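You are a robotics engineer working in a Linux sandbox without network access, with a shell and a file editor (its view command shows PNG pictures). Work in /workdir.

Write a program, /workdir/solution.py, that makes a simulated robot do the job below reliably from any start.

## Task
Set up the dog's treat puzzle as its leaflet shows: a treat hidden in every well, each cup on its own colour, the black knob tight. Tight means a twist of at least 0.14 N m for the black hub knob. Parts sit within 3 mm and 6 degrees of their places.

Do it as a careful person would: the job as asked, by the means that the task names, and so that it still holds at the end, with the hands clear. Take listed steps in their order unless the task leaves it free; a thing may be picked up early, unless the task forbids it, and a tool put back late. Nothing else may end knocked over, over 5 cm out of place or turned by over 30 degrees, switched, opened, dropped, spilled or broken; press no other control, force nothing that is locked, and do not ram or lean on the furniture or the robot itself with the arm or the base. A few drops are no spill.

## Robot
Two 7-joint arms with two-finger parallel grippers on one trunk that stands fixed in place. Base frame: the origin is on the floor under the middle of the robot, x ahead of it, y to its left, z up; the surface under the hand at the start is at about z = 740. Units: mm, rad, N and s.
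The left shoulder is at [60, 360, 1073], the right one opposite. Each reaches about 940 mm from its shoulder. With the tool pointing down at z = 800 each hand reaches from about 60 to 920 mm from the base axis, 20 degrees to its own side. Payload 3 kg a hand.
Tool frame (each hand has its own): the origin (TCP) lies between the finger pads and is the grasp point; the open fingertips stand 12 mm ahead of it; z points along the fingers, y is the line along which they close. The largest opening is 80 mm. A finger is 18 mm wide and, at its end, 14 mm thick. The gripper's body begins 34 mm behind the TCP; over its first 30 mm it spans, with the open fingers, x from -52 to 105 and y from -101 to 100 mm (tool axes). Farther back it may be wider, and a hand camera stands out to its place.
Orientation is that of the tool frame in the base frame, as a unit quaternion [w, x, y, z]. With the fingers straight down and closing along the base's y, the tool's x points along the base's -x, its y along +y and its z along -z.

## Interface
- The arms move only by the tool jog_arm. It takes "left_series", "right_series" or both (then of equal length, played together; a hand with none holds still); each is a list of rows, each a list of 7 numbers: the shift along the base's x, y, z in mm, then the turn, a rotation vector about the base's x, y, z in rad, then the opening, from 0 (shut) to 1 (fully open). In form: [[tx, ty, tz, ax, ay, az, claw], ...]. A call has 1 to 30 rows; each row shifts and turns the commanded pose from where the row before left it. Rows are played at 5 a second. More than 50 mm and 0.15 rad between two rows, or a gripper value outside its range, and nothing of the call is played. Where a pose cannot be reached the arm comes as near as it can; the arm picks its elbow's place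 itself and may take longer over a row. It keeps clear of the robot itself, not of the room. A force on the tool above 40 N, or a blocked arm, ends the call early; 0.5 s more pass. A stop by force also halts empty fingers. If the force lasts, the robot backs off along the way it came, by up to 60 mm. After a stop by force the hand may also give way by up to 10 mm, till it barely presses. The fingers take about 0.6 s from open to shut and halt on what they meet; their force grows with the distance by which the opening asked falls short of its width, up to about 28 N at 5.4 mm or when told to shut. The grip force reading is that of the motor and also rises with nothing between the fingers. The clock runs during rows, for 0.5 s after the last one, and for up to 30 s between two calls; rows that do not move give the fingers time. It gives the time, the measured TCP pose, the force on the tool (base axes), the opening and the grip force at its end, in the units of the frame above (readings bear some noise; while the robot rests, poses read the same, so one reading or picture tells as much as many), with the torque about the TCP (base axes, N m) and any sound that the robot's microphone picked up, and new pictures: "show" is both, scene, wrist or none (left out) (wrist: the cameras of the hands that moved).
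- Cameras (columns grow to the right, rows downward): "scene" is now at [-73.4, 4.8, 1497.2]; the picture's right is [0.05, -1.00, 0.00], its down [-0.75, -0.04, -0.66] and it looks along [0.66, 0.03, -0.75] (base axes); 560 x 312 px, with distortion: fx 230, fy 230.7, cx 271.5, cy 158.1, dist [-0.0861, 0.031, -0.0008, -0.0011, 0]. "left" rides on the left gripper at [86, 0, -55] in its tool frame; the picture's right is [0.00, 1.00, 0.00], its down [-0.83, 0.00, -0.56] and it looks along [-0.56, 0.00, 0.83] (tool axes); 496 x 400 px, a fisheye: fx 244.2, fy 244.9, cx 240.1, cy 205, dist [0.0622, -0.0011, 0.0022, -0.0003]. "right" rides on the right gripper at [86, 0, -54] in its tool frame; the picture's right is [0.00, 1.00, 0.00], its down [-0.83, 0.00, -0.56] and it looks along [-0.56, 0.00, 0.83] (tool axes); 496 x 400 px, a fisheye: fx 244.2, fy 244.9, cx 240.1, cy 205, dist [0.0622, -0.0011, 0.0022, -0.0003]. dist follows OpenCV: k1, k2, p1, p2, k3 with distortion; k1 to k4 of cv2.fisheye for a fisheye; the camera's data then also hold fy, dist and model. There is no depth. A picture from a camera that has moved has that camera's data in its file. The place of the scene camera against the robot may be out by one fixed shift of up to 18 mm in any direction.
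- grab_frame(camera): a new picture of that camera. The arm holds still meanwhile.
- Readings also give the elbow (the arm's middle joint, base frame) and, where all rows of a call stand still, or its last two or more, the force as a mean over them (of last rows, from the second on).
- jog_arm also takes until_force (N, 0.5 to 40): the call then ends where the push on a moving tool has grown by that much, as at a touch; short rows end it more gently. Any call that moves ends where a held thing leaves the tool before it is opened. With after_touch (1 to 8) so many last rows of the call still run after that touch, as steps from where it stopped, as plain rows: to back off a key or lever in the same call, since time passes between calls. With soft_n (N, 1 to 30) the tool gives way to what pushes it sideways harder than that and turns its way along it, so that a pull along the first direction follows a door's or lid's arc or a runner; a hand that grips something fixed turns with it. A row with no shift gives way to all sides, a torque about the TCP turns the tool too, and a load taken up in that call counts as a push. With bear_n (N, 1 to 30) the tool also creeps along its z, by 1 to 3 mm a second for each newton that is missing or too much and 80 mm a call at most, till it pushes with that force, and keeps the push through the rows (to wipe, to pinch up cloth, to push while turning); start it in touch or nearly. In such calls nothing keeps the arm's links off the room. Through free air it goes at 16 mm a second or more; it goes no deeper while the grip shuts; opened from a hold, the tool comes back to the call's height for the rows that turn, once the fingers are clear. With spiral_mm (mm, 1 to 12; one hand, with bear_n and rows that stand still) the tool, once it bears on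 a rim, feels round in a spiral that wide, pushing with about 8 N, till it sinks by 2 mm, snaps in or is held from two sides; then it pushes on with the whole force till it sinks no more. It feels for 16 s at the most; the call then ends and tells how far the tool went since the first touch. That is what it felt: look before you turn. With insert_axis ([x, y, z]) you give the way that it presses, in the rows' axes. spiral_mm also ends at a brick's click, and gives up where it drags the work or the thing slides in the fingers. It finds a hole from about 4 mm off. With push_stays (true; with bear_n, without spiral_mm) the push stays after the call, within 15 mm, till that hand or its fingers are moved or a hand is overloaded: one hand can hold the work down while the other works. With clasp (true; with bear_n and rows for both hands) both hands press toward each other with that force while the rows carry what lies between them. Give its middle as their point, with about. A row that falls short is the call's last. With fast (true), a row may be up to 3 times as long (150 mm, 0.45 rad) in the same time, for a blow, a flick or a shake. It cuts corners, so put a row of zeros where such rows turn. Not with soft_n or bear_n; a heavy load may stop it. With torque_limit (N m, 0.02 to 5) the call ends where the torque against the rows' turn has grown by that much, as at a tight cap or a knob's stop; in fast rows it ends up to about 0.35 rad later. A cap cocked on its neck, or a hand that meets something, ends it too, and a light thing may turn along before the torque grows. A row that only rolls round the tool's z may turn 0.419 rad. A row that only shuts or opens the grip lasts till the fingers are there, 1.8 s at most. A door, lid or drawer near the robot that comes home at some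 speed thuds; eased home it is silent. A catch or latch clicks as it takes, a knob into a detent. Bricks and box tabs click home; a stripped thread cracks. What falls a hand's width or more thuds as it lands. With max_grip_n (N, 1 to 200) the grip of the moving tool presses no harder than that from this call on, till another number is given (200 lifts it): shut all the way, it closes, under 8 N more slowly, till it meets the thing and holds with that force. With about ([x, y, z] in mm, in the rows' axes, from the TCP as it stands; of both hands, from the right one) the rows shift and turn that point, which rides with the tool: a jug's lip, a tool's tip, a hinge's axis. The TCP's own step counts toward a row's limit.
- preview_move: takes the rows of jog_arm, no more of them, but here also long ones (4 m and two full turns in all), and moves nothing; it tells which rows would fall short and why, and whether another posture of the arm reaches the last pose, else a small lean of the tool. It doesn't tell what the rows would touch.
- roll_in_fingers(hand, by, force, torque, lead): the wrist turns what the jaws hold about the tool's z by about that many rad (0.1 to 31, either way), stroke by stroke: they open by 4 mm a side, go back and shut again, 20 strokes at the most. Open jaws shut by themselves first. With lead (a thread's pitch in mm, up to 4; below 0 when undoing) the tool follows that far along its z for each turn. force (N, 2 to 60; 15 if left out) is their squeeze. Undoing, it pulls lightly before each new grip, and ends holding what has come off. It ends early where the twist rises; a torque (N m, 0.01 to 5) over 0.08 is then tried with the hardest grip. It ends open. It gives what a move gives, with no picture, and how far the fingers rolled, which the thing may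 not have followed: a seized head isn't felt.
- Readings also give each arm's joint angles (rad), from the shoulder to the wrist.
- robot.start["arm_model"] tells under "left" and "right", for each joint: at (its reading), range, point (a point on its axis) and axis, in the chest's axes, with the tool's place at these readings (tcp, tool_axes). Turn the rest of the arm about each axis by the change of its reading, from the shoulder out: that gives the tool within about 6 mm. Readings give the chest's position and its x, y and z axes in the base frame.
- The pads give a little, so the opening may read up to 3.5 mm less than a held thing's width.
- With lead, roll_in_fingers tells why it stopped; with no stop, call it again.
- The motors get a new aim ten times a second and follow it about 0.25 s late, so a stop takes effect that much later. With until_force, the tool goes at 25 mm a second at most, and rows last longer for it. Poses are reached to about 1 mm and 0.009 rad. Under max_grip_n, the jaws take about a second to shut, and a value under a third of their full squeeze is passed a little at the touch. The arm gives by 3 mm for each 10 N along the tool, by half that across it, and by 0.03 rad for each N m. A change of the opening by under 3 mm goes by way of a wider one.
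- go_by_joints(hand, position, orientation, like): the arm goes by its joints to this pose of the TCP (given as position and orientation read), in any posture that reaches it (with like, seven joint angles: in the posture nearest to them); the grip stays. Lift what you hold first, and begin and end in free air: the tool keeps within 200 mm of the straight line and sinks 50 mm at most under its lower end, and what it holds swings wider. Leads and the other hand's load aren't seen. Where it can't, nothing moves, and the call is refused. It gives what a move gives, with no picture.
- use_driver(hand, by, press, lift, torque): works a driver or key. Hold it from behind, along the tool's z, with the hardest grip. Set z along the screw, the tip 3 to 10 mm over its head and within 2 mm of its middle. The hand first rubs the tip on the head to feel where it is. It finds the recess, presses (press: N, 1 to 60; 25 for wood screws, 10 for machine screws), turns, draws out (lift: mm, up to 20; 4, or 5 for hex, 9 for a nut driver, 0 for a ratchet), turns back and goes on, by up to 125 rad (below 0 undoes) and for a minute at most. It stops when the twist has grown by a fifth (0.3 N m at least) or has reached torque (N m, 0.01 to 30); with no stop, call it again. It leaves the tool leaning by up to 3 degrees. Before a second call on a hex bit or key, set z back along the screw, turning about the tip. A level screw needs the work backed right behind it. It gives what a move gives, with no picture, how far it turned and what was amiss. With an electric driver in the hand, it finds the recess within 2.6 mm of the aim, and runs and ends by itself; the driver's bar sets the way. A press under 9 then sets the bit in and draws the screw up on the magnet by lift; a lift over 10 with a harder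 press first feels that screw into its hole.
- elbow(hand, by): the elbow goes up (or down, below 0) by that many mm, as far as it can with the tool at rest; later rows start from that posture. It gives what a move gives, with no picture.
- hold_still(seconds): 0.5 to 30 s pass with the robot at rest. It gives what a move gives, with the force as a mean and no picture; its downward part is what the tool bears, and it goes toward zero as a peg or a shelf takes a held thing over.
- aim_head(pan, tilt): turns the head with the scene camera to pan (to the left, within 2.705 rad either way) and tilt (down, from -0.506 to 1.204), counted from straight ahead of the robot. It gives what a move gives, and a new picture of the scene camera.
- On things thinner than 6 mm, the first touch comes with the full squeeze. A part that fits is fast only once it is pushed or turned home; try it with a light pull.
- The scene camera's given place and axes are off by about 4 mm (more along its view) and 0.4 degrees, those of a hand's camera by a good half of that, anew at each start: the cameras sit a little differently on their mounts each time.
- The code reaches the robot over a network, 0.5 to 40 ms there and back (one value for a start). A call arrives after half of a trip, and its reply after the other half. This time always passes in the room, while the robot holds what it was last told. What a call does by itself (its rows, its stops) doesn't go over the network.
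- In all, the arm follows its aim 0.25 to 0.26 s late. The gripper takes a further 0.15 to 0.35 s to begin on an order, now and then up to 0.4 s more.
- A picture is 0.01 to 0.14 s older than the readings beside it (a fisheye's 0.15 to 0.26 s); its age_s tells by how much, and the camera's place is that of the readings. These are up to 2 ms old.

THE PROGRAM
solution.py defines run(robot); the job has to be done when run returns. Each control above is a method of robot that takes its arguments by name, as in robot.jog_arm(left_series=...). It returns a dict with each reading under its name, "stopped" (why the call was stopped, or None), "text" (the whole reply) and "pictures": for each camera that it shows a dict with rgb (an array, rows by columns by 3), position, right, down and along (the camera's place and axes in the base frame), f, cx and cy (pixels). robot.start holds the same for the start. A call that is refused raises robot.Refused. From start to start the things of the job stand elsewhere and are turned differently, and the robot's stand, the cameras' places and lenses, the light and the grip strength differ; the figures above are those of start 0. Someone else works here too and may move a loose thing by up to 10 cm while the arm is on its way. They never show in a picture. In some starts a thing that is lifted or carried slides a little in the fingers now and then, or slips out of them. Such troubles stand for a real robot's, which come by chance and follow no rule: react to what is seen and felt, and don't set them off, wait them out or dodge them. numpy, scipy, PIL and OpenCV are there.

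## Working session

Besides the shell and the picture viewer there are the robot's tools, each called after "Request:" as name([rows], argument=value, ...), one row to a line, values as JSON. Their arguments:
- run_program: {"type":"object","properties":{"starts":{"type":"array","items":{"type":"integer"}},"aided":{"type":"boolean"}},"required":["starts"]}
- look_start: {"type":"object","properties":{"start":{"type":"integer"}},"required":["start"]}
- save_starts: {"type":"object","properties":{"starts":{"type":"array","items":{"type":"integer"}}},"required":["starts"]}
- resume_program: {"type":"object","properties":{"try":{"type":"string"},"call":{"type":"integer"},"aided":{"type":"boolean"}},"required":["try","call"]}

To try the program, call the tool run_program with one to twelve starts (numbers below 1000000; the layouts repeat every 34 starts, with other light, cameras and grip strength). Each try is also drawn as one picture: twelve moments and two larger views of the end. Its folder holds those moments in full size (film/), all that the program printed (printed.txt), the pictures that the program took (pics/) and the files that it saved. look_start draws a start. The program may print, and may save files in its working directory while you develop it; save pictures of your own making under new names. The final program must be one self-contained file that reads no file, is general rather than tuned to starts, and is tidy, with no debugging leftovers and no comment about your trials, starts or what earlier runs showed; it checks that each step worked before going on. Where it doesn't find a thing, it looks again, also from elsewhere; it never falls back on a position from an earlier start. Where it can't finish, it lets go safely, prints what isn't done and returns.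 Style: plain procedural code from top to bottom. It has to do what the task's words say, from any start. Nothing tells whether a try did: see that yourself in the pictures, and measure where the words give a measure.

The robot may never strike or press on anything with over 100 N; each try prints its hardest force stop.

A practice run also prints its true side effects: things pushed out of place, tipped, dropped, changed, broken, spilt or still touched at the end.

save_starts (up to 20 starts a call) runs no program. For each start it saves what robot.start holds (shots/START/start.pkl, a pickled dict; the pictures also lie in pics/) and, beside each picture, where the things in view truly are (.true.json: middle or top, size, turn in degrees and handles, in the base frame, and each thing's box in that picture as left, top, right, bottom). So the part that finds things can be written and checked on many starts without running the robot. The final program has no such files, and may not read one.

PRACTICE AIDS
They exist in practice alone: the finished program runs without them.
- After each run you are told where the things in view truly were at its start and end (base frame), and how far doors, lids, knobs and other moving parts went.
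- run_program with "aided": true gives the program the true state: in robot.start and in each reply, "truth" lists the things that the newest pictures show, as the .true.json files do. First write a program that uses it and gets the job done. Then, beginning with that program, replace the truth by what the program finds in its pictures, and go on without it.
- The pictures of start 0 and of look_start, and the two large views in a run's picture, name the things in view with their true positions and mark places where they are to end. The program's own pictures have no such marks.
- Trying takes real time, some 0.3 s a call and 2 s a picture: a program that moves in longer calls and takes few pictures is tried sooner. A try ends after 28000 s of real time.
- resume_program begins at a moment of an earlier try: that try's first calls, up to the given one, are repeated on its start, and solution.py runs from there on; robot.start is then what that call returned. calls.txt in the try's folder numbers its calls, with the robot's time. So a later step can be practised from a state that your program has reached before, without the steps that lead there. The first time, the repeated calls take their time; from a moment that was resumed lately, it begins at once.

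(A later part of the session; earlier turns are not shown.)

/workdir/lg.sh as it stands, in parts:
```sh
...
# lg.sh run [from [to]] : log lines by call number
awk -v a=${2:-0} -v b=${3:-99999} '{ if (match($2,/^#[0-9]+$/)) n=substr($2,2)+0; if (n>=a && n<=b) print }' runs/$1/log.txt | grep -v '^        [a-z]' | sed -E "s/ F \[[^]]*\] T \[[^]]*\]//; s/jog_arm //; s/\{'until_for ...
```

Request:
run_program(starts=[239,245,252,257,259,260,261,263,266,270,265,242], aided=true)

```text
start 239: the program ran to its end; ended at 1350 s after 818 calls; force stops 0; side effects: none; picture: runs/027_start239/film.png
truly, at the start (base frame, mm): liver treat middle [447.0, 147.0, 751.0], turned 89.0 degrees; liver treat middle [515.0, 32.0, 757.0], turned -85.0 degrees; liver treat middle [470.0, 282.0, 757.0], turned -35.0 degrees; liver treat middle [417.0, -7.0, 748.0], turned 125.0 degrees; liver treat middle [471.0, 40.0, 757.0], turned -13.0 degrees; liver treat middle [371.0, -64.0, 748.0], turned 57.0 degrees; liver treat middle [483.0, -190.0, 757.0], turned -132.0 degrees; red hiding cup middle [720.0, -203.0, 766.0], turned -90.0 degrees; yellow hiding cup middle [720.0, -278.0, 766.0], turned -90.0 degrees; green hiding cup middle [390.0, -207.0, 757.0], turned -55.0 degrees; orange sliding cover middle [402.0, 80.0, 755.0], turned -135.0 degrees; white locking peg middle [783.0, -266.0, 771.0], turned 117.0 degrees; orange sliding cover middle [585.0, 297.0, 764.0], turned -90.0 degrees; white locking peg middle [782.0, -323.0, 760.0], turned -129.0 degrees; purple spinner wheel middle [710.0, 252.0, 759.0], turned -90.0 degrees; black hub knob middle [462.0, -128.0, 757.0], turned -167.0 degrees
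truly, at the end (base frame, mm): liver treat middle [577.0, 39.0, 767.0], turned -122.0 degrees; liver treat middle [577.0, -30.0, 767.0], turned -65.0 degrees; red hiding cup middle [577.0, 38.0, 793.0], turned -30.0 degrees; yellow hiding cup middle [576.0, -31.0, 793.0], turned -75.0 degrees; green hiding cup middle [722.0, 3.0, 793.0], turned 20.0 degrees; orange sliding cover middle [696.0, -91.0, 791.0], turned -90.0 degrees; white locking peg middle [659.0, 99.0, 782.0], turned 102.0 degrees; orange sliding cover middle [697.0, 99.0, 791.0], turned -90.0 degrees; white locking peg middle [659.0, -92.0, 782.0], turned -121.0 degrees; purple spinner wheel middle [646.0, 4.0, 786.0], turned -91.0 degrees; black hub knob middle [646.0, 4.0, 806.0], turned -152.0 degrees
The puzzle is set up.

start 245: the program ran to its end; ended at 1185 s after 761 calls; force stops 0; side effects: none; picture: runs/027_start245/film.png
truly, at the start (base frame, mm): liver treat middle [482.0, 161.0, 757.0], turned -109.0 degrees; liver treat middle [510.0, -245.0, 757.0], turned -114.0 degrees; liver treat middle [449.0, -148.0, 752.0], turned 151.0 degrees; liver treat middle [301.0, 47.0, 748.0], turned 10.0 degrees; liver treat middle [389.0, -23.0, 748.0], turned -106.0 degrees; liver treat middle [375.0, -219.0, 748.0], turned 20.0 degrees; liver treat middle [392.0, -175.0, 748.0], turned -83.0 degrees; red hiding cup middle [720.0, -253.0, 766.0], turned -90.0 degrees; yellow hiding cup middle [852.0, -384.0, 757.0], turned 126.0 degrees; green hiding cup middle [720.0, -403.0, 766.0], turned -90.0 degrees; orange sliding cover middle [805.0, 238.0, 761.0], turned 149.0 degrees; white locking peg middle [519.0, -344.0, 771.0], turned -28.0 degrees; orange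 sliding cover middle [361.0, 95.0, 755.0], turned 79.0 degrees; white locking peg middle [504.0, -124.0, 771.0], turned 15.0 degrees; purple spinner wheel middle [710.0, 202.0, 759.0], turned -90.0 degrees; black hub knob middle [469.0, -355.0, 757.0], turned -24.0 degrees
truly, at the end (base frame, mm): liver treat middle [585.0, -15.0, 767.0], turned -21.0 degrees; liver treat middle [587.0, -83.0, 767.0], turned 19.0 degrees; liver treat middle [731.0, -49.0, 767.0], turned -83.0 degrees; red hiding cup middle [587.0, -16.0, 793.0], turned -30.0 degrees; yellow hiding cup middle [586.0, -83.0, 793.0], turned 172.0 degrees; green hiding cup middle [731.0, -50.0, 793.0], turned -105.0 degrees; orange sliding cover middle [706.0, -144.0, 791.0], turned 90.0 degrees; white locking peg middle [667.0, -145.0, 782.0], turned -73.0 degrees; orange sliding cover middle [706.0, 46.0, 791.0], turned -90.0 degrees; white locking peg middle [668.0, 47.0, 782.0], turned -30.0 degrees; purple spinner wheel middle [656.0, -49.0, 786.0], turned -90.0 degrees; black hub knob middle [656.0, -49.0, 806.0], turned 11.0 degrees
The puzzle is set up.

start 252: the program ran to its end; ended at 1613 s after 921 calls; force stops 0; side effects: none; picture: runs/027_start252/film.png
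truly, at the start (base frame, mm): liver treat middle [561.0, 250.0, 757.0], turned 85.0 degrees; liver treat middle [856.0, 312.0, 751.0], turned 90.0 degrees; liver treat middle [554.0, 44.0, 757.0], turned 65.0 degrees; liver treat middle [428.0, 166.0, 748.0], turned -39.0 degrees; liver treat middle [547.0, -215.0, 757.0], turned -62.0 degrees; liver treat middle [467.0, 84.0, 748.0], turned -156.0 degrees; liver treat middle [562.0, -38.0, 757.0], turned 176.0 degrees; red hiding cup middle [424.0, -67.0, 757.0], turned -42.0 degrees; yellow hiding cup middle [770.0, -228.0, 766.0], turned -90.0 degrees; green hiding cup middle [850.0, -320.0, 763.0], turned 68.0 degrees; orange sliding cover middle [488.0, 221.0, 760.0], turned -24.0 degrees; white locking peg middle [523.0, -256.0, 771.0], turned -94.0 degrees; orange sliding cover middle [503.0, 322.0, 762.0], turned 150.0 degrees; white locking peg middle [871.0, -210.0, 751.0], turned 94.0 degrees; purple spinner wheel middle [760.0, 302.0, 759.0], turned -90.0 degrees; black hub knob middle [500.0, -70.0, 754.0], turned -69.0 degrees
truly, at the end (base frame, mm): liver treat middle [635.0, 86.0, 767.0], turned 152.0 degrees; liver treat middle [635.0, 19.0, 767.0], turned -39.0 degrees; liver treat middle [779.0, 51.0, 767.0], turned -32.0 degrees; red hiding cup middle [634.0, 86.0, 793.0], turned -12.0 degrees; yellow hiding cup middle [635.0, 18.0, 793.0], turned -90.0 degrees; green hiding cup middle [780.0, 51.0, 793.0], turned 96.0 degrees; orange sliding cover middle [755.0, -43.0, 791.0], turned 90.0 degrees; white locking peg middle [717.0, 147.0, 782.0], turned 11.0 degrees; orange sliding cover middle [755.0, 147.0, 791.0], turned -90.0 degrees; white locking peg middle [716.0, -43.0, 782.0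], turned 105.0 degrees; purple spinner wheel middle [704.0, 51.0, 786.0], turned -90.0 degrees; black hub knob middle [705.0, 52.0, 806.0], turned -8.0 degrees
The puzzle is set up.

start 257: the program ran to its end; ended at 1534 s after 874 calls; force stops 0; side effects: none; picture: runs/027_start257/film.png
truly, at the start (base frame, mm): liver treat middle [482.0, 91.0, 748.0], turned 71.0 degrees; liver treat middle [539.0, 119.0, 751.0], turned 83.0 degrees; liver treat middle [464.0, 156.0, 748.0], turned -35.0 degrees; liver treat middle [585.0, 261.0, 757.0], turned 6.0 degrees; liver treat middle [612.0, 44.0, 757.0], turned 152.0 degrees; liver treat middle [575.0, -106.0, 757.0], turned 92.0 degrees; liver treat middle [540.0, -52.0, 751.0], turned 95.0 degrees; red hiding cup middle [579.0, -167.0, 766.0], turned 69.0 degrees; yellow hiding cup middle [905.0, -307.0, 762.0], turned -67.0 degrees; green hiding cup middle [820.0, -303.0, 766.0], turned -90.0 degrees; orange sliding cover middle [529.0, 27.0, 755.0], turned 59.0 degrees; white locking peg middle [725.0, -163.0, 771.0], turned -90.0 degrees; orange sliding cover middle [596.0, 169.0, 764.0], turned 171.0 degrees; white locking peg middle [438.0, -28.0, 762.0], turned 117.0 degrees; purple spinner wheel middle [810.0, 302.0, 759.0], turned -90.0 degrees; black hub knob middle [588.0, -273.0, 757.0], turned 171.0 degrees
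truly, at the end (base frame, mm): liver treat middle [684.0, 87.0, 767.0], turned -83.0 degrees; liver treat middle [683.0, 18.0, 767.0], turned -100.0 degrees; red hiding cup middle [683.0, 86.0, 793.0], turned 129.0 degrees; yellow hiding cup middle [684.0, 18.0, 793.0], turned -7.0 degrees; green hiding cup middle [830.0, 52.0, 793.0], turned -105.0 degrees; orange sliding cover middle [803.0, -43.0, 791.0], turned 90.0 degrees; white locking peg middle [766.0, 148.0, 782.0], turned -60.0 degrees; orange sliding cover middle [804.0, 147.0, 791.0], turned -90.0 degrees; white locking peg middle [765.0, -42.0, 782.0], turned 57.0 degrees; purple spinner wheel middle [753.0, 53.0, 786.0], turned -90.0 degrees; black hub knob middle [753.0, 52.0, 806.0], turned -153.0 degrees
The puzzle is set up.

start 259: the program ran to its end; ended at 1294 s after 782 calls; force stops 0; side effects: none; picture: runs/027_start259/film.png
truly, at the start (base frame, mm): liver treat middle [580.0, 404.0, 757.0], turned -161.0 degrees; liver treat middle [546.0, -17.0, 752.0], turned -59.0 degrees; liver treat middle [599.0, 35.0, 757.0], turned 81.0 degrees; liver treat middle [601.0, 340.0, 757.0], turned 38.0 degrees; liver treat middle [474.0, 301.0, 748.0], turned 6.0 degrees; liver treat middle [490.0, 67.0, 748.0], turned 30.0 degrees; liver treat middle [432.0, 25.0, 748.0], turned -105.0 degrees; red hiding cup middle [578.0, -156.0, 766.0], turned 123.0 degrees; yellow hiding cup middle [820.0, -178.0, 766.0], turned -90.0 degrees; green hiding cup middle [884.0, -243.0, 766.0], turned -176.0 degrees; orange sliding cover middle [491.0, 213.0, 755.0], turned 154.0 degrees; white locking peg middle [488.0, 133.0, 762.0], turned -88.0 degrees; orange sliding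 cover middle [685.0, 397.0, 764.0], turned -90.0 degrees; white locking peg middle [613.0, -229.0, 771.0], turned 7.0 degrees; purple spinner wheel middle [810.0, 352.0, 759.0], turned -90.0 degrees; black hub knob middle [589.0, 176.0, 757.0], turned 47.0 degrees
truly, at the end (base frame, mm): red hiding cup middle [683.0, 136.0, 793.0], turned 153.0 degrees; yellow hiding cup middle [683.0, 68.0, 793.0], turned -90.0 degrees; green hiding cup middle [828.0, 102.0, 793.0], turned -86.0 degrees; orange sliding cover middle [804.0, 8.0, 791.0], turned -90.0 degrees; white locking peg middle [765.0, 197.0, 782.0], turned -12.0 degrees; orange sliding cover middle [803.0, 197.0, 791.0], turned -90.0 degrees; white locking peg middle [765.0, 7.0, 782.0], turned -38.0 degrees; purple spinner wheel middle [753.0, 103.0, 786.0], turned -90.0 degrees; black hub knob middle [753.0, 102.0, 806.0], turned 56.0 degrees
The puzzle is set up.

start 260: the program ran to its end; ended at 1442 s after 895 calls; force stops 0; side effects: none; picture: runs/027_start260/film.png
truly, at the start (base frame, mm): liver treat middle [448.0, -45.0, 748.0], turned -171.0 degrees; liver treat middle [443.0, -3.0, 751.0], turned 93.0 degrees; liver treat middle [509.0, 208.0, 757.0], turned 7.0 degrees; liver treat middle [360.0, 22.0, 748.0], turned -12.0 degrees; liver treat middle [396.0, -25.0, 748.0], turned -78.0 degrees; liver treat middle [521.0, -231.0, 757.0], turned 57.0 degrees; liver treat middle [360.0, -108.0, 748.0], turned 46.0 degrees; red hiding cup middle [720.0, -253.0, 766.0], turned -90.0 degrees; yellow hiding cup middle [720.0, -328.0, 766.0], turned -90.0 degrees; green hiding cup middle [818.0, -346.0, 757.0], turned 114.0 degrees; orange sliding cover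 middle [585.0, 167.0, 764.0], turned -90.0 degrees; white locking peg middle [417.0, -86.0, 751.0], turned -102.0 degrees; orange sliding cover middle [585.0, 247.0, 764.0], turned -90.0 degrees; white locking peg middle [468.0, -279.0, 771.0], turned 104.0 degrees; purple spinner wheel middle [710.0, 202.0, 759.0], turned -90.0 degrees; black hub knob middle [480.0, -347.0, 757.0], turned 127.0 degrees
truly, at the end (base frame, mm): liver treat middle [581.0, -18.0, 767.0], turned -109.0 degrees; liver treat middle [724.0, -52.0, 767.0], turned -28.0 degrees; red hiding cup middle [581.0, -18.0, 793.0], turned -30.0 degrees; yellow hiding cup middle [579.0, -86.0, 793.0], turned -75.0 degrees; green hiding cup middle [726.0, -50.0, 793.0], turned 144.0 degrees; orange sliding cover middle [700.0, 43.0, 791.0], turned 90.0 degrees; white locking peg middle [662.0, 44.0, 782.0], turned 70.0 degrees; orange sliding cover middle [700.0, -145.0, 791.0], turned -90.0 degrees; white locking peg middle [662.0, -147.0, 782.0], turned 74.0 degrees; purple spinner wheel middle [649.0, -51.0, 786.0], turned -90.0 degrees; black hub knob middle [649.0, -51.0, 806.0], turned 160.0 degrees
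The puzzle is set up.

start 261: the program ran to its end; ended at 1207 s after 802 calls; force stops 0; side effects: none; picture: runs/027_start261/film.png
truly, at the start (base frame, mm): liver treat middle [464.0, 238.0, 757.0], turned -8.0 degrees; liver treat middle [372.0, -54.0, 748.0], turned -59.0 degrees; liver treat middle [515.0, -241.0, 757.0], turned -64.0 degrees; liver treat middle [444.0, 70.0, 748.0], turned -14.0 degrees; liver treat middle [486.0, -25.0, 757.0], turned -43.0 degrees; liver treat middle [422.0, -172.0, 748.0], turned 57.0 degrees; liver treat middle [448.0, -79.0, 748.0], turned 96.0 degrees; red hiding cup middle [720.0, -253.0, 766.0], turned -90.0 degrees; yellow hiding cup middle [892.0, -350.0, 757.0], turned -173.0 degrees; green hiding cup middle [374.0, -309.0, 757.0], turned 154.0 degrees; orange sliding cover middle [585.0, 167.0, 764.0], turned -90.0 degrees; white locking peg middle [493.0, -108.0, 771.0], turned -27.0 degrees; orange sliding cover middle [431.0, 148.0, 755.0], turned -94.0 degrees; white locking peg middle [625.0, -333.0, 771.0], turned -90.0 degrees; purple spinner wheel middle [710.0, 202.0, 759.0], turned -90.0 degrees; black hub knob middle [545.0, -308.0, 757.0], turned -90.0 degrees
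truly, at the end (base frame, mm): liver treat middle [583.0, -15.0, 767.0], turned -39.0 degrees; liver treat middle [584.0, -82.0, 767.0], turned -74.0 degrees; liver treat middle [728.0, -49.0, 767.0], turned -119.0 degrees; red hiding cup middle [584.0, -14.0, 793.0], turned -30.0 degrees; yellow hiding cup middle [584.0, -83.0, 793.0], turned -157.0 degrees; green hiding cup middle [729.0, -49.0, 793.0], turned 123.0 degrees; orange sliding cover middle [705.0, 46.0, 791.0], turned -90.0 degrees; white locking peg middle [666.0, 46.0, 782.0], turned -72.0 degrees; orange sliding cover middle [704.0, -143.0, 791.0], turned 90.0 degrees; white locking peg middle [666.0, -144.0, 782.0], turned -104.0 degrees; purple spinner wheel middle [654.0, -49.0, 786.0], turned -91.0 degrees; black hub knob middle [654.0, -48.0, 806.0], turned -60.0 degrees
The puzzle is set up.

start 263: the program ran to its end; ended at 1261 s after 814 calls; force stops 0; side effects: none; picture: runs/027_start263/film.png
truly, at the start (base frame, mm): liver treat middle [478.0, 49.0, 748.0], turned -35.0 degrees; liver treat middle [407.0, -40.0, 748.0], turned -109.0 degrees; liver treat middle [420.0, 141.0, 748.0], turned -130.0 degrees; liver treat middle [495.0, -213.0, 748.0], turned 170.0 degrees; liver treat middle [552.0, -71.0, 757.0], turned 113.0 degrees; liver treat middle [543.0, -133.0, 757.0], turned -115.0 degrees; liver treat middle [431.0, 45.0, 748.0], turned 26.0 degrees; red hiding cup middle [896.0, -315.0, 757.0], turned -9.0 degrees; yellow hiding cup middle [770.0, -328.0, 766.0], turned -90.0 degrees; green hiding cup middle [558.0, -341.0, 766.0], turned 141.0 degrees; orange sliding cover middle [467.0, -113.0, 755.0], turned -84.0 degrees; white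 locking peg middle [675.0, -263.0, 771.0], turned -90.0 degrees; orange sliding cover middle [502.0, 214.0, 762.0], turned 104.0 degrees; white locking peg middle [675.0, -333.0, 771.0], turned -90.0 degrees; purple spinner wheel middle [760.0, 202.0, 759.0], turned -90.0 degrees; black hub knob middle [554.0, -235.0, 757.0], turned 31.0 degrees
truly, at the end (base frame, mm): liver treat middle [634.0, -14.0, 767.0], turned -161.0 degrees; liver treat middle [633.0, -83.0, 767.0], turned 168.0 degrees; liver treat middle [778.0, -49.0, 767.0], turned -5.0 degrees; red hiding cup middle [633.0, -15.0, 793.0], turned 82.0 degrees; yellow hiding cup middle [633.0, -83.0, 793.0], turned -75.0 degrees; green hiding cup middle [778.0, -49.0, 793.0], turned 126.0 degrees; orange sliding cover middle [752.0, -144.0, 791.0], turned -90.0 degrees; white locking peg middle [715.0, 45.0, 782.0], turned -121.0 degrees; orange sliding cover middle [752.0, 46.0, 791.0], turned 90.0 degrees; white locking peg middle [715.0, -144.0, 782.0], turned -105.0 degrees; purple spinner wheel middle [702.0, -49.0, 786.0], turned -91.0 degrees; black hub knob middle [702.0, -49.0, 806.0], turned 46.0 degrees
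The puzzle is set up.

start 266: the program ran to its end; ended at 1307 s after 813 calls; force stops 1, the hardest at 40 N; side effects: none; picture: runs/027_start266/film.png
truly, at the start (base frame, mm): liver treat middle [604.0, 190.0, 757.0], turned -178.0 degrees; liver treat middle [607.0, 388.0, 757.0], turned -118.0 degrees; liver treat middle [466.0, 103.0, 748.0], turned -83.0 degrees; liver treat middle [529.0, 207.0, 748.0], turned 47.0 degrees; liver treat middle [584.0, 116.0, 757.0], turned -65.0 degrees; liver treat middle [512.0, 142.0, 748.0], turned 110.0 degrees; liver treat middle [547.0, -122.0, 748.0], turned 132.0 degrees; red hiding cup middle [820.0, -103.0, 766.0], turned -90.0 degrees; yellow hiding cup middle [906.0, -197.0, 762.0], turned 99.0 degrees; green hiding cup middle [820.0, -253.0, 766.0], turned -90.0 degrees; orange sliding cover middle [535.0, 354.0, 759.0], turned 90.0 degrees; white locking peg middle [725.0, -113.0, 771.0], turned -90.0 degrees; orange sliding cover middle [473.0, 274.0, 755.0], turned 29.0 degrees; white locking peg middle [600.0, -158.0, 771.0], turned -21.0 degrees; purple spinner wheel middle [810.0, 352.0, 759.0], turned -90.0 degrees; black hub knob middle [550.0, -52.0, 754.0], turned 102.0 degrees
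truly, at the end (base frame, mm): red hiding cup middle [684.0, 135.0, 793.0], turned -75.0 degrees; yellow hiding cup middle [684.0, 66.0, 793.0], turned 145.0 degrees; green hiding cup middle [829.0, 100.0, 793.0], turned -15.0 degrees; orange sliding cover middle [804.0, 196.0, 791.0], turned 90.0 degrees; white locking peg middle [765.0, 196.0, 782.0], turned -45.0 degrees; orange sliding cover middle [804.0, 6.0, 791.0], turned 90.0 degrees; white locking peg middle [765.0, 7.0, 782.0], turned 39.0 degrees; purple spinner wheel middle [753.0, 101.0, 786.0], turned -90.0 degrees; black hub knob middle [754.0, 101.0, 806.0], turned 56.0 degrees
The puzzle is set up.

start 270: the program ran to its end; ended at 1373 s after 876 calls; force stops 0; side effects: none; picture: runs/027_start270/film.png
truly, at the start (base frame, mm): liver treat middle [497.0, 249.0, 751.0], turned 91.0 degrees; liver treat middle [545.0, -92.0, 757.0], turned -176.0 degrees; liver treat middle [500.0, 67.0, 752.0], turned 135.0 degrees; liver treat middle [479.0, 145.0, 748.0], turned 155.0 degrees; liver treat middle [446.0, -109.0, 748.0], turned 112.0 degrees; liver treat middle [494.0, -175.0, 748.0], turned -162.0 degrees; liver treat middle [500.0, -37.0, 752.0], turned 35.0 degrees; red hiding cup middle [427.0, -46.0, 757.0], turned 30.0 degrees; yellow hiding cup middle [770.0, -278.0, 766.0], turned -90.0 degrees; green hiding cup middle [770.0, -353.0, 766.0], turned -90.0 degrees; orange sliding cover middle [635.0, 217.0, 764.0], turned -90.0 degrees; white locking peg middle [927.0, -365.0, 762.0], turned 153.0 degrees; orange sliding cover middle [635.0, 297.0, 764.0], turned -90.0 degrees; white locking peg middle [543.0, -131.0, 771.0], turned 171.0 degrees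; purple spinner wheel middle [760.0, 252.0, 759.0], turned -90.0 degrees; black hub knob middle [555.0, -232.0, 757.0], turned 83.0 degrees
truly, at the end (base frame, mm): liver treat middle [629.0, 36.0, 767.0], turned 69.0 degrees; liver treat middle [774.0, 4.0, 767.0], turned 49.0 degrees; liver treat middle [631.0, -31.0, 767.0], turned 68.0 degrees; red hiding cup middle [628.0, 38.0, 793.0], turned 61.0 degrees; yellow hiding cup middle [628.0, -30.0, 793.0], turned -75.0 degrees; green hiding cup middle [773.0, 4.0, 793.0], turned -106.0 degrees; orange sliding cover middle [748.0, 98.0, 791.0], turned -90.0 degrees; white locking peg middle [710.0, -91.0, 782.0], turned 149.0 degrees; orange sliding cover middle [748.0, -91.0, 791.0], turned -90.0 degrees; white locking peg middle [710.0, 99.0, 782.0], turned -130.0 degrees; purple spinner wheel middle [698.0, 4.0, 786.0], turned -90.0 degrees; black hub knob middle [698.0, 4.0, 806.0], turned 94.0 degrees
The puzzle is set up.

start 265: the program ran to its end; ended at 1362 s after 853 calls; force stops 0; side effects: none; picture: runs/027_start265/film.png
truly, at the start (base frame, mm): liver treat middle [420.0, 142.0, 748.0], turned -63.0 degrees; liver treat middle [493.0, 357.0, 748.0], turned -62.0 degrees; liver treat middle [499.0, -101.0, 748.0], turned -77.0 degrees; liver treat middle [553.0, 62.0, 757.0], turned -56.0 degrees; liver treat middle [497.0, 82.0, 748.0], turned 131.0 degrees; liver treat middle [518.0, 2.0, 757.0], turned 41.0 degrees; liver treat middle [498.0, 142.0, 751.0], turned -89.0 degrees; red hiding cup middle [770.0, -103.0, 766.0], turned -90.0 degrees; yellow hiding cup middle [770.0, -178.0, 766.0], turned -90.0 degrees; green hiding cup middle [857.0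, -230.0, 762.0], turned 147.0 degrees; orange sliding cover middle [515.0, 200.0, 764.0], turned 86.0 degrees; white locking peg middle [569.0, -133.0, 771.0], turned 6.0 degrees; orange sliding cover middle [635.0, 397.0, 764.0], turned -90.0 degrees; white locking peg middle [877.0, -156.0, 762.0], turned -75.0 degrees; purple spinner wheel middle [760.0, 352.0, 759.0], turned -90.0 degrees; black hub knob middle [523.0, -151.0, 757.0], turned 157.0 degrees
truly, at the end (base frame, mm): red hiding cup middle [634.0, 136.0, 793.0], turned -29.0 degrees; yellow hiding cup middle [633.0, 67.0, 793.0], turned -90.0 degrees; green hiding cup middle [779.0, 101.0, 793.0], turned 158.0 degrees; orange sliding cover middle [754.0, 196.0, 791.0], turned 90.0 degrees; white locking peg middle [715.0, 197.0, 782.0], turned 110.0 degrees; orange sliding cover middle [754.0, 7.0, 791.0], turned -90.0 degrees; white locking peg middle [716.0, 7.0, 782.0], turned -105.0 degrees; purple spinner wheel middle [703.0, 102.0, 786.0], turned -90.0 degrees; black hub knob middle [703.0, 102.0, 806.0], turned -172.0 degrees
The puzzle is set up.

start 242: the program ran to its end; ended at 1344 s after 840 calls; force stops 0; side effects: none; picture: runs/027_start242/film.png
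truly, at the start (base frame, mm): liver treat middle [507.0, 238.0, 757.0], turned 125.0 degrees; liver treat middle [363.0, 58.0, 748.0], turned -42.0 degrees; liver treat middle [442.0, 67.0, 751.0], turned 88.0 degrees; liver treat middle [416.0, -128.0, 748.0], turned -138.0 degrees; liver treat middle [493.0, 122.0, 757.0], turned 86.0 degrees; liver treat middle [488.0, -202.0, 757.0], turned 43.0 degrees; liver treat middle [487.0, -118.0, 757.0], turned 159.0 degrees; red hiding cup middle [395.0, -72.0, 757.0], turned 178.0 degrees; yellow hiding cup middle [720.0, -278.0, 766.0], turned -90.0 degrees; green hiding cup middle [897.0, -393.0, 757.0], turned 68.0 degrees; orange sliding cover middle [585.0, 217.0, 764.0], turned -90.0 degrees; white locking peg middle [625.0, -213.0, 771.0], turned -90.0 degrees; orange sliding cover middle [585.0, 297.0, 764.0], turned -90.0 degrees; white locking peg middle [873.0, -276.0, 762.0], turned 69.0 degrees; purple spinner wheel middle [710.0, 252.0, 759.0], turned -90.0 degrees; black hub knob middle [462.0, -303.0, 757.0], turned -121.0 degrees
truly, at the end (base frame, mm): liver treat middle [723.0, 4.0, 767.0], turned -137.0 degrees; red hiding cup middle [579.0, 37.0, 793.0], turned -152.0 degrees; yellow hiding cup middle [578.0, -31.0, 793.0], turned -75.0 degrees; green hiding cup middle [724.0, 3.0, 793.0], turned 97.0 degrees; orange sliding cover middle [699.0, 98.0, 791.0], turned -90.0 degrees; white locking peg middle [661.0, 98.0, 782.0], turned -121.0 degrees; orange sliding cover middle [698.0, -92.0, 791.0], turned -90.0 degrees; white locking peg middle [660.0, -91.0, 782.0], turned 24.0 degrees; purple spinner wheel middle [647.0, 3.0, 786.0], turned -90.0 degrees; black hub knob middle [648.0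, 3.0, 806.0], turned -85.0 degrees
The puzzle is set up.
```

```bash
cd /workdir; cp -r src old/src_027; cat dg.py | head -30; python3 dg.py 027 | cut -c1-210 | head -120
```

```text
import sys,glob,re
pat=re.compile(r'leant|blocked|FAILED|NOT SET|MOVED|GONE|put_away|look_for_lost \w|REFUSED|sound|held thing|NONE|survey$|locate_base|tighten|turn_wheel|Traceback|pick -> False|follow_base -> False|spiral|out of reach|touched|passed its limit|unwind \w|reseat')
for d in sorted(glob.glob(f'runs/{sys.argv[1]}*')):
    try: L=open(d+'/log.txt').read().split('\n')
    except FileNotFoundError: continue
    last=[l for l in L if ' real ' in l]
    print('==',d[5:],open(d+'/printed.txt').read().strip()[-200:].replace('\n',' / '),'|',re.sub(r'(\.\d)\d+',r'\1',last[-1].strip()) if last else '', 'previews',sum('PREVIEW' in l for l in L),'swings',sum('swing_elbow' in l for l in L),'relays',sum('put_down' in l for l in L))
    n=0
    for l in L:
        if pat.search(l) and 'PREVIEW' not in l:
            n+=1
            if n<=int(sys.argv[2] if len(sys.argv)>2 else 14):
                l=re.sub(r' F \[.*?\] T \[.*?\]','',l); l=re.sub(r' +',' ',l).split(' ',2)[-1] if l.startswith(' ') else re.sub(r' +',' ',l).split(' ',1)[-1]
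                print('   ',l[:150])
    if n>14: print('    ...',n)
== 027_start239 The puzzle is set up. | 1350.2 #818 real 2123.8 cpu 271.7 room 18.8 previews 0 swings 7 relays 2
    #207 still_there -> MOVED [96 98 0] fill0.00 err[ 60.5 -18.7 0.2] t0 y126.0
    #207 pick -> False w39.9 None
    #213 inspect -> right GONE treat([-237.9 -8.6 -28. ] l0 y0.0) s2.07 err[ 60.5 -18.7 0.2] t0 y126.0
    #413 > jog_arm {'bear_n': 5, 'spiral_mm': 2.5, 'insert_axis': [0, 0, -1]} [-49.3 95.3 25.8] w 17.3 | STOP the left tool went since the first touch: [0
    #508 unwind right ([15.3 22.6 93.9] l40 y-30.6) [0.435, 0.688, 0.23, 1.92, 0.552, -0.183, 0.515]
    #644 > jog_arm {'bear_n': 5, 'spiral_mm': 2.5, 'insert_axis': [0, 0, -1]} [-6.7 2.8 43.3] w 27.4 | None the left tool went since the first touch: [-7.
    #797 unwind right ([-172. 48.7 49.4] l40 y-142.6) [0.375, 0.538, 0.321, 2.073, -2.464, 0.199, -0.773]
== 027_start242 The puzzle is set up. | 1343.7 #840 real 2098.9 cpu 248.3 room 25.5 previews 0 swings 6 relays 1
    #327 unwind right ([-216.9 65.6 0.9] l45 y178.4) [1.182, 0.6, -0.262, 2.138, -1.625, 0.503, -0.602]
    #425 > jog_arm {'bear_n': 5, 'spiral_mm': 2.5, 'insert_axis': [0, 0, -1]} [-48.9 95.8 25.8] w 17.4 | STOP the left tool went since the first touch: [-
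    #531 unwind right ([14.5 20.9 93.4] l40 y-30.6) [0.422, 0.682, 0.147, 1.962, 0.01, -0.188, 1.026]
    #654 > jog_arm {'bear_n': 5, 'spiral_mm': 2.5, 'insert_axis': [0, 0, -1]} [-6.8 1.6 43.4] w 27.6 | None the left tool went since the first touch: [-6.
    #831 unwind right ([-163.6 -31.2 46.2] l40 y-142.5) [-0.192, 0.585, 0.726, 2.236, -2.557, 0.291, -0.965]
== 027_start245 The puzzle is set up. | 1184.6 #761 real 1847.9 cpu 205.3 room 10.7 previews 0 swings 14 relays 0
    #182 unwind right ([-212.6 -100. 5. ] l33 y15.2) [1.37, 0.642, -0.646, 2.751, 0.133, -0.527, 0.508]
    #291 unwind right ([-280.7 -171.4 3.7] l0 y75.0) [0.515, 0.218, -0.04, 2.855, 0.234, 0.066, -1.065]
    #612 > jog_arm {'bear_n': 5, 'spiral_mm': 2.5, 'insert_axis': [0, 0, -1]} [-0.3 -0. 44.3] w 27.5 | STOP the right tool went since the first touch: [-0
== 027_start252 The puzzle is set up. | 1612.8 #921 real 2584.9 cpu 487.0 room 21.6 previews 0 swings 6 relays 3
    #348 unwind left ([-92.7 201.9 8. ] l23 y-0.0) [0.391, 0.564, -0.178, 2.363, -0.002, -0.164, 0.26]
    #437 unwind left ([-204.1 271.7 17.6] l16 y-117.3) [-0.077, 0.377, -0.058, 2.489, -1.578, -0.056, -0.588]
    #580 pick -> False w40.9 None
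    #586 make_plan -> NONE
    #629 unwind right ([ -98.2 -211.1 12.3] l33 y58.4) [0.286, 0.562, 0.096, 2.119, 1.613, 0.293, -2.206]
    #658 unwind right ([-70.5 -62.1 76.8] l40 y115.8) [0.723, 0.634, -0.168, 2.135, 0.035, -0.309, -1.435]
    #746 unwind right ([-207.6 -121.5 3.9] l25 y16.3) [1.251, 0.62, -0.635, 2.457, -0.319, -0.188, 0.813]
    #763 > jog_arm {'bear_n': 5, 'spiral_mm': 2.5, 'insert_axis': [0, 0, -1]} [ 0.5 0.8 44.3] w 28.8 | STOP the right tool went since the first touch: [0.
== 027_start257 The puzzle is set up. | 1533.9 #874 real 2278.9 cpu 319.2 room 59.8 previews 0 swings 9 relays 3
    #87 still_there -> MOVED [99 99 0] fill0.00 err[10.3 61.4 0. ] t0 y157.0
    #87 pick -> False w39.7 None
    #93 inspect -> left GONE treat([-142.5 -7.9 -19. ] l0 y0.0) s2.04 err[10.3 61.4 0. ] t0 y157.0
    #372 unwind left ([-221.5 68.6 0.6] l29 y-7.7) [0.784, 0.6, -0.161, 2.452, 0.454, -0.382, 0.075]
    #591 unwind right ([-67.2 -63.1 78. ] l40 y114.0) [0.665, 0.719, -0.232, 1.937, -0.368, -0.216, -1.058]
    #709 > jog_arm {'bear_n': 5, 'spiral_mm': 2.5, 'insert_axis': [0, 0, -1]} [-1.5 1.1 44. ] w 28.6 | STOP the left tool went since the first touch: [-1.
    #805 unwind right ([-73. -37. 70.7] l37 y60.4) [0.082, 0.791, 0.527, 1.843, 0.429, 0.054, -1.108]
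== 027_start259 The puzzle is set up. | 1294.2 #782 real 1977.2 cpu 220.1 room 77.4 previews 0 swings 5 relays 1
    #163 unwind left ([-218.2 -118.9 3.9] l45 y178.3) [0.536, 0.63, 0.176, 2.061, -1.976, 0.578, -0.684]
    #375 > jog_arm {'bear_n': 5, 'spiral_mm': 2.5, 'insert_axis': [0, 0, -1]} [-50.5 95.3 25.9] w 17.6 | STOP the left tool went since the first touch: [-
    #417 > jog_arm {'bear_n': 5, 'spiral_mm': 2.5, 'insert_axis': [0, 0, -1]} [-49.4 -94.7 26. ] w 17.1 | STOP the left tool went since the first touch: [
    #512 unwind right ([-69.5 -66. 77.1] l40 y117.8) [0.693, 0.763, -0.187, 1.854, -0.284, -0.175, -1.154]
    #594 > jog_arm {'bear_n': 5, 'spiral_mm': 2.5, 'insert_axis': [0, 0, -1]} [-0. -0.8 43.8] w 27.2 | STOP the left tool went since the first touch: [-0.
    #596 insert -> INSERT FAILED
    #599 locate_base left
    #611 > jog_arm {'bear_n': 5, 'spiral_mm': 2.5, 'insert_axis': [0, 0, -1]} [-0.5 -0.2 43.5] w 27.2 | STOP the left tool went since the first touch: [0.
== 027_start260 The puzzle is set up. | 1441.6 #895 real 2250.3 cpu 294.6 room 13.5 previews 0 swings 15 relays 1
    #328 unwind right ([-219.6 45.4 -1.7] l32 y1.7) [1.642, 0.74, -0.627, 2.45, 0.517, -0.202, 0.651]
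    #476 unwind left ([-69.9 295. 17.4] l0 y0.2) [-1.641, -1.428, 1.792, 2.128, 1.56, 1.309, -0.604]
    #546 unwind left ([-253.3 -34.3 3. ] l42 y167.3) [0.648, 0.565, 0.309, 2.201, -1.943, 0.623, -0.681]
    #571 > jog_arm {'bear_n': 5, 'spiral_mm': 2.5, 'insert_axis': [0, 0, -1]} [ 7.4 98.5 25.9] w 22.0 | STOP the left tool went since the first touch: [-0
    #573 unwind left ([ 7.7 98.5 70.4] l45 y-30.1) [0.375, 0.688, 0.096, 2.119, -0.023, -0.445, -0.075]
    #729 > jog_arm {'bear_n': 5, 'spiral_mm': 2.5, 'insert_axis': [0, 0, -1]} [-5.1 -3.6 42.6] w 27.4 | None the right tool went since the first touch: [-
== 027_start261 The puzzle is set up. | 1207.1 #802 real 1911.0 cpu 223.7 room 9.6 previews 0 swings 9 relays 0
    #361 still_there -> MOVED [92 92 0] fill0.05 err[-51.9 25.3 -0.1] t0 y-87.0
    #361 pick -> False w35.5 None
    #367 inspect -> right GONE cover([-69.9 214.9 -12. ] l0 y0.3) s2.11 err[-51.9 25.3 -0.1] t0 y-87.0
    #605 > jog_arm {'bear_n': 5, 'spiral_mm': 2.5, 'insert_axis': [0, 0, -1]} [ 0.2 0.3 43.8] w 29.0 | STOP the right tool went since the first touch: [0.
    #651 unwind right ([-281. -261.3 11.7] l0 y60.0) [0.215, 0.145, -0.024, 2.948, 0.108, 0.042, -0.965]
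    #691 unwind right ([ -23.9 -174.4 77.4] l40 y-70.0) [-0.077, 0.51, 0.307, 2.428, 0.044, -0.461, 1.316]
    #727 unwind right ([-71.5 -37.6 72.5] l24 y60.3) [-0.201, 0.518, 0.618, 2.293, -0.134, 0.098, -0.614]
    #787 unwind right ([-151.5 61. 69.6] l20 y-146.3) [0.503, 0.412, 0.122, 2.304, -0.595, 0.094, -2.539]
== 027_start263 The puzzle is set up. | 1261.3 #814 real 2114.4 cpu 247.3 room 10.9 previews 0 swings 9 relays 0
    #204 still_there -> MOVED [84 82 0] fill0.00 err[ 91.2 -28.7 -0.1] t0 y168.0
    #204 pick -> False w40.1 None
    #210 inspect -> right GONE treat([-210.3 -164.8 -28. ] l0 y0.0) s1.96 err[ 91.2 -28.7 -0.1] t0 y168.0
    #385 > jog_arm {} [-140.5 192. 78.5] w 0.0 | STOP stopped in row 8 (right hand): the held thing left the tool; the commanded pose is now the measured 
    #385 travel -> FAILED right ([-49.8 95.2 73.6] l0 y-0.1) ([-140.5 192. 78.5] l9 y8.4) [0.878, 0.721, -0.087, 1.614, -0.108, 0.714, 0.745]
    #385 look_for_lost right
    #648 > jog_arm {'bear_n': 5, 'spiral_mm': 2.5, 'insert_axis': [0, 0, -1]} [-2.5 -0.3 44. ] w 27.5 | STOP the right tool went since the first touch: [-
== 027_start265 The puzzle is set up. | 1361.5 #853 real 2098.2 cpu 250.2 room 23.6 previews 0 swings 5 relays 1
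    #279 still_there -> MOVED [73 72 0] fill0.00 err[49.7 12.3 -0.1] t0 y-61.0
    #279 pick -> False w39.6 None
    #285 inspect -> left GONE treat([-211.5 255.2 -28. ] l0 y0.0) s1.78 err[49.7 12.3 -0.1] t0 y-61.0
    #348 unwind left ([-214.8 39.1 -2. ] l31 y1.5) [0.934, 0.595, -0.22, 2.567, 0.593, -0.468, 0.209]
    #445 > jog_arm {'bear_n': 5, 'spiral_mm': 2.5, 'insert_axis': [0, 0, -1]} [-49.3 94.8 26.1] w 17.5 | STOP the left tool went since the first touch: [-
    #590 unwind right ([ 7. -166.4 93.6] l40 y-38.2) [0.262, 0.679, 0.244, 1.96, 0.403, -0.202, 0.641]
    #674 > jog_arm {'bear_n': 5, 'spiral_mm': 2.5, 'insert_axis': [0, 0, -1]} [ 0.5 0.1 43.9] w 27.3 | STOP the left tool went since the first touch: [0.0
    #733 > jog_arm {'bear_n': 5, 'spiral_mm': 2.5, 'insert_axis': [0, 0, -1]} [73.5 -1.3 27.1] w 41.7 | None the right tool went since the first touch: [0
    #844 unwind left ([-33.9 170.4 75.8] l40 y76.0) [-0.162, 0.565, 0.319, 2.327, 0.108, -0.424, 1.26]
== 027_start266 The puzzle is set up. | 1306.8 #813 real 2008.8 cpu 236.8 room 19.9 previews 0 swings 1 relays 1
    #80 still_there -> MOVED [98 97 0] fill0.00 err[-21.9 -66.8 -0.1] t0 y-172.0
    #80 pick -> False w39.7 None
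    #86 inspect -> left GONE treat([-151. 88. -19.] l0 y0.0) s2.02 err[-21.9 -66.8 -0.1] t0 y-172.0
    #384 unwind left ([-221.8 251.2 13.4] l11 y0.2) [0.072, 0.377, -0.01, 2.569, 0.243, -0.003, -0.178]
    #532 > jog_arm {} [ 10.4 -95. 23.5] w 33.9 | STOP stops so far: 1, the hardest at 40 N / stopped in row 1 (left hand): the force on the tool passed it
    #539 unwind left ([ -70. -125.7 78.5] l40 y-116.7) [0.564, 0.759, -0.166, 1.724, -1.216, -0.108, -0.302]
    #623 > jog_arm {'bear_n': 5, 'spiral_mm': 2.5, 'insert_axis': [0, 0, -1]} [-0.9 -0.1 43.5] w 27.5 | STOP the left tool went since the first touch: [-0
    #749 unwind right ([-73. -39.3 70. ] l38 y60.1) [0.021, 0.918, 0.588, 1.744, -0.387, 0.061, -0.384]
== 027_start270 The puzzle is set up. | 1373.5 #876 real 2048.4 cpu 224.4 room 22.4 previews 0 swings 6 relays 1
    #99 unwind left ([-211.6 64.5 5.2] l33 y-162.8) [0.559, 0.483, 0.009, 2.269, -1.894, 0.335, -0.45]
    #200 unwind right ([-210.6 -39.2 5.9] l33 y-4.2) [1.566, 0.791, -0.874, 2.396, -0.473, -0.187, 1.518]
    #597 unwind right ([ 8.1 -96.8 74.7] l30 y14.8) [0.672, 0.682, -0.243, 1.922, 0.445, 0.049, -0.175]
    #646 turn_wheel -6.0
    #704 > jog_arm {'bear_n': 5, 'spiral_mm': 2.5, 'insert_axis': [0, 0, -1]} [-3.3 1.4 43.5] w 28.2 | None the left tool went since the first touch: [-2.
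    #706 insert -> INSERT FAILED
    #709 locate_base left
    #722 > jog_arm {'bear_n': 5, 'spiral_mm': 2.5, 'insert_axis': [0, 0, -1]} [-6.3 1.7 43.2] w 27.7 | STOP the left tool went since the first touch: [-2.
    #861 unwind right ([-170.6 49.3 51.2] l40 y-144.7) [0.356, 0.616, 0.276, 1.939, -2.327, 0.141, -0.937]
```

```bash
cd /workdir && show(){ awk -v a=$2 -v b=$3 '{ if (match($2,/^#[0-9]+$/)) n=substr($2,2)+0; if (n>=a && n<=b) print }' runs/$1/log.txt | sed -E "s/^ *[0-9.]+ //; s/ +/ /g; s/jog_arm //; s/ T \[[^]]*\]//; s/\{'bear_n.*\]\}/SPIRAL/" | cut -c1-${W:-330}; }; show 027_start259 588 615; echo; show 027_start270 698 726; echo; show 027_start266 518 540; echo; W=420 show 027_start239 643 646
```

```text
#590 check_hold -> ([0.5 0. 7.4] l0 y-60.0) pitch-0.3 err[ 0.5 0.2 -0.2] t0 y47.0 [87] [89] [89] [5]
#590 follow_base -> True [754.7 102.6 776. ] y-0.08 [74]
#593 > {'until_force': 4} [ 0.6 -0.1 44. ] F [1.5, -1.9, -3.4] w 27.8 | STOP TOUCH 
#593 lower -> -0.4 ([ 0.2 0.3 37. ] l0 y-0.1) xy[0.2 0. ]
#594 > SPIRAL [-0. -0.8 43.8] F [-0.3, 0.4, 0.2] w 27.2 | STOP the left tool went since the first touch: [-0.9, -0.8, -0.1] / stopped in row 3 (left hand): it sank and bears again, or is held from two sides; the commanded pose is now the measured one
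#596 on_thread -> False
#596 insert -> INSERT FAILED
#599 check_hold -> ([0.1 0.2 7.2] l1 y-60.0) pitch-0.5 err[ 0.4 0.2 -0.4] t1 y51.0 [88] [88] [88] [8]
#599 locate_base left
#605 follow_base -> True [754.1 103.1 776. ] y0.11 [69 62]
#610 > {'until_force': 4} [-0.5 -0.2 43.6] F [0.9, -0.1, 0.3] w 27.2 | STOP TOUCH 
#610 lower -> -0.6 ([-0.4 0.7 37. ] l0 y0.1) xy[ 0. -0.7]
#611 > SPIRAL [-0.5 -0.2 43.5] F [0.8, -0.6, -0.9] w 27.2 | STOP the left tool went since the first touch: [0.1, 0.0, 0.0] / stopped in row 3 (left hand): it sank and bears again, or is held from two sides; the commanded pose is now the measured one
#613 > {'until_force': 3} [-0.5 -0.2 43.6] F [-0.2, -0.4, -0.2] w 27.2 | STOP TOUCH 
#613 on_thread -> True
#613 screw_home left [0 0 30] 7.0
#614 > roll_in_fingers {'hand': 'left', 'by': 3, 'force': 20, 'torque': 0.2, 'lead': 1.2} [-0.9 0.3 43.2] F [-0.1, 0.3, -1.2] w 43.3 | None fingers rolled: 3.002 / strokes: 3

#702 settle -> True [-1.1 -0.4 0.6]
#703 > {'until_force': 4} [-0.8 -0.4 43.8] F [1.0, 1.3, -3.3] w 28.8 | STOP TOUCH 
#703 lower -> 0.0 ([-0.2 -0.1 37. ] l0 y14.9) xy[-0.3 -0.2]
#704 > SPIRAL [-3.3 1.4 43.5] F [-3.5, -1.0, 2.7] w 28.2 | None the left tool went since the first touch: [-2.6, 2.6, 0.0]
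#706 on_thread -> False
#706 insert -> INSERT FAILED
#709 check_hold -> ([-0.2 0.6 7. ] l1 y-90.0) pitch-0.7 err[ 0.4 0.6 -1. ] t1 y90.0 [80] [79] [58] [2]
#709 locate_base left
#715 follow_base -> True [701.6 4.8 775.9] y-0.00 [78 60]
#721 > {'until_force': 4} [-4.2 1.8 43.4] F [-0.2, -0.5, -0.2] w 28.1 | STOP TOUCH 
#721 lower -> -0.6 ([-3.7 2.1 37. ] l0 y15.0) xy[ 0.2 -0.4]
#722 > SPIRAL [-6.3 1.7 43.2] F [-5.4, 1.4, 1.6] w 27.7 | STOP the left tool went since the first touch: [-2.1, 0.0, -0.2] / stopped in row 3 (left hand): it sank and bears again, or is held from two sides; the commanded pose is now the measured one
#724 > {'until_force': 3} [-6.3 1.7 43.2] F [-4.4, 1.7, 0.1] w 27.7 | STOP TOUCH 
#724 on_thread -> True
#724 screw_home left [0 0 30] 7.0
#725 > roll_in_fingers {'hand': 'left', 'by': 3, 'force': 20, 'torque': 0.2, 'lead': 1.2} [-6.8 1.5 42.7] F [0.0, 0.1, -0.9] w 43.2 | None fingers rolled: 3.002 / strokes: 3

#527 check_hold -> ([-0.3 0.2 17.5] l1 y-90.0) pitch0.6 err[-0.1 0.4 0.3] t1 y39.0 [57] [51] [49] [48]
#527 follow_base -> True [755. 102.2 775.9] y-0.09 [76]
#531 lower -> 0.9 ([ 11.9 -95. 6. ] l0 y59.9) xy[0.1 0.3]
#532 > {} [ 10.4 -95. 23.5] F [-0.1, 0.2, 1.4] w 33.9 | STOP stops so far: 1, the hardest at 40 N / stopped in row 1 (left hand): the force on the tool passed its limit at 40 N (the readings are from after the stop); the commanded pose is now the measured one
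#539 follow_base -> True [754.7 101.9 775.9] y0.25 [84 68]
#539 offset_of -> peg ([-0.6 0.6 2.3] l1 y0.0) [99 53] fill0.86 goal-true err[ 1.1 -0. -0.1] t0 y39.0
#539 review
#539 unwind left ([ -70. -125.7 78.5] l40 y-116.7) [0.564, 0.759, -0.166, 1.724, -1.216, -0.108, -0.302]

#643 > {'until_force': 4} [ 0.4 0.3 43.5] F [0.7, 0.0, -0.4] w 28.2 | STOP TOUCH 
#643 lower -> -0.1 ([-0.2 0. 37. ] l0 y14.8) xy[0.5 0.1]
#644 > SPIRAL [-6.7 2.8 43.3] F [-5.3, 2.2, 7.5] w 27.4 | None the left tool went since the first touch: [-7.2, 2.4, -0.4]
#646 > {'until_force': 3} [-6.6 2.9 43.3] F [-3.9, 1.0, 1.3] w 27.4 | STOP TOUCH 
#646 on_thread -> True
#646 screw_home left [0 0 30] 7.0
```

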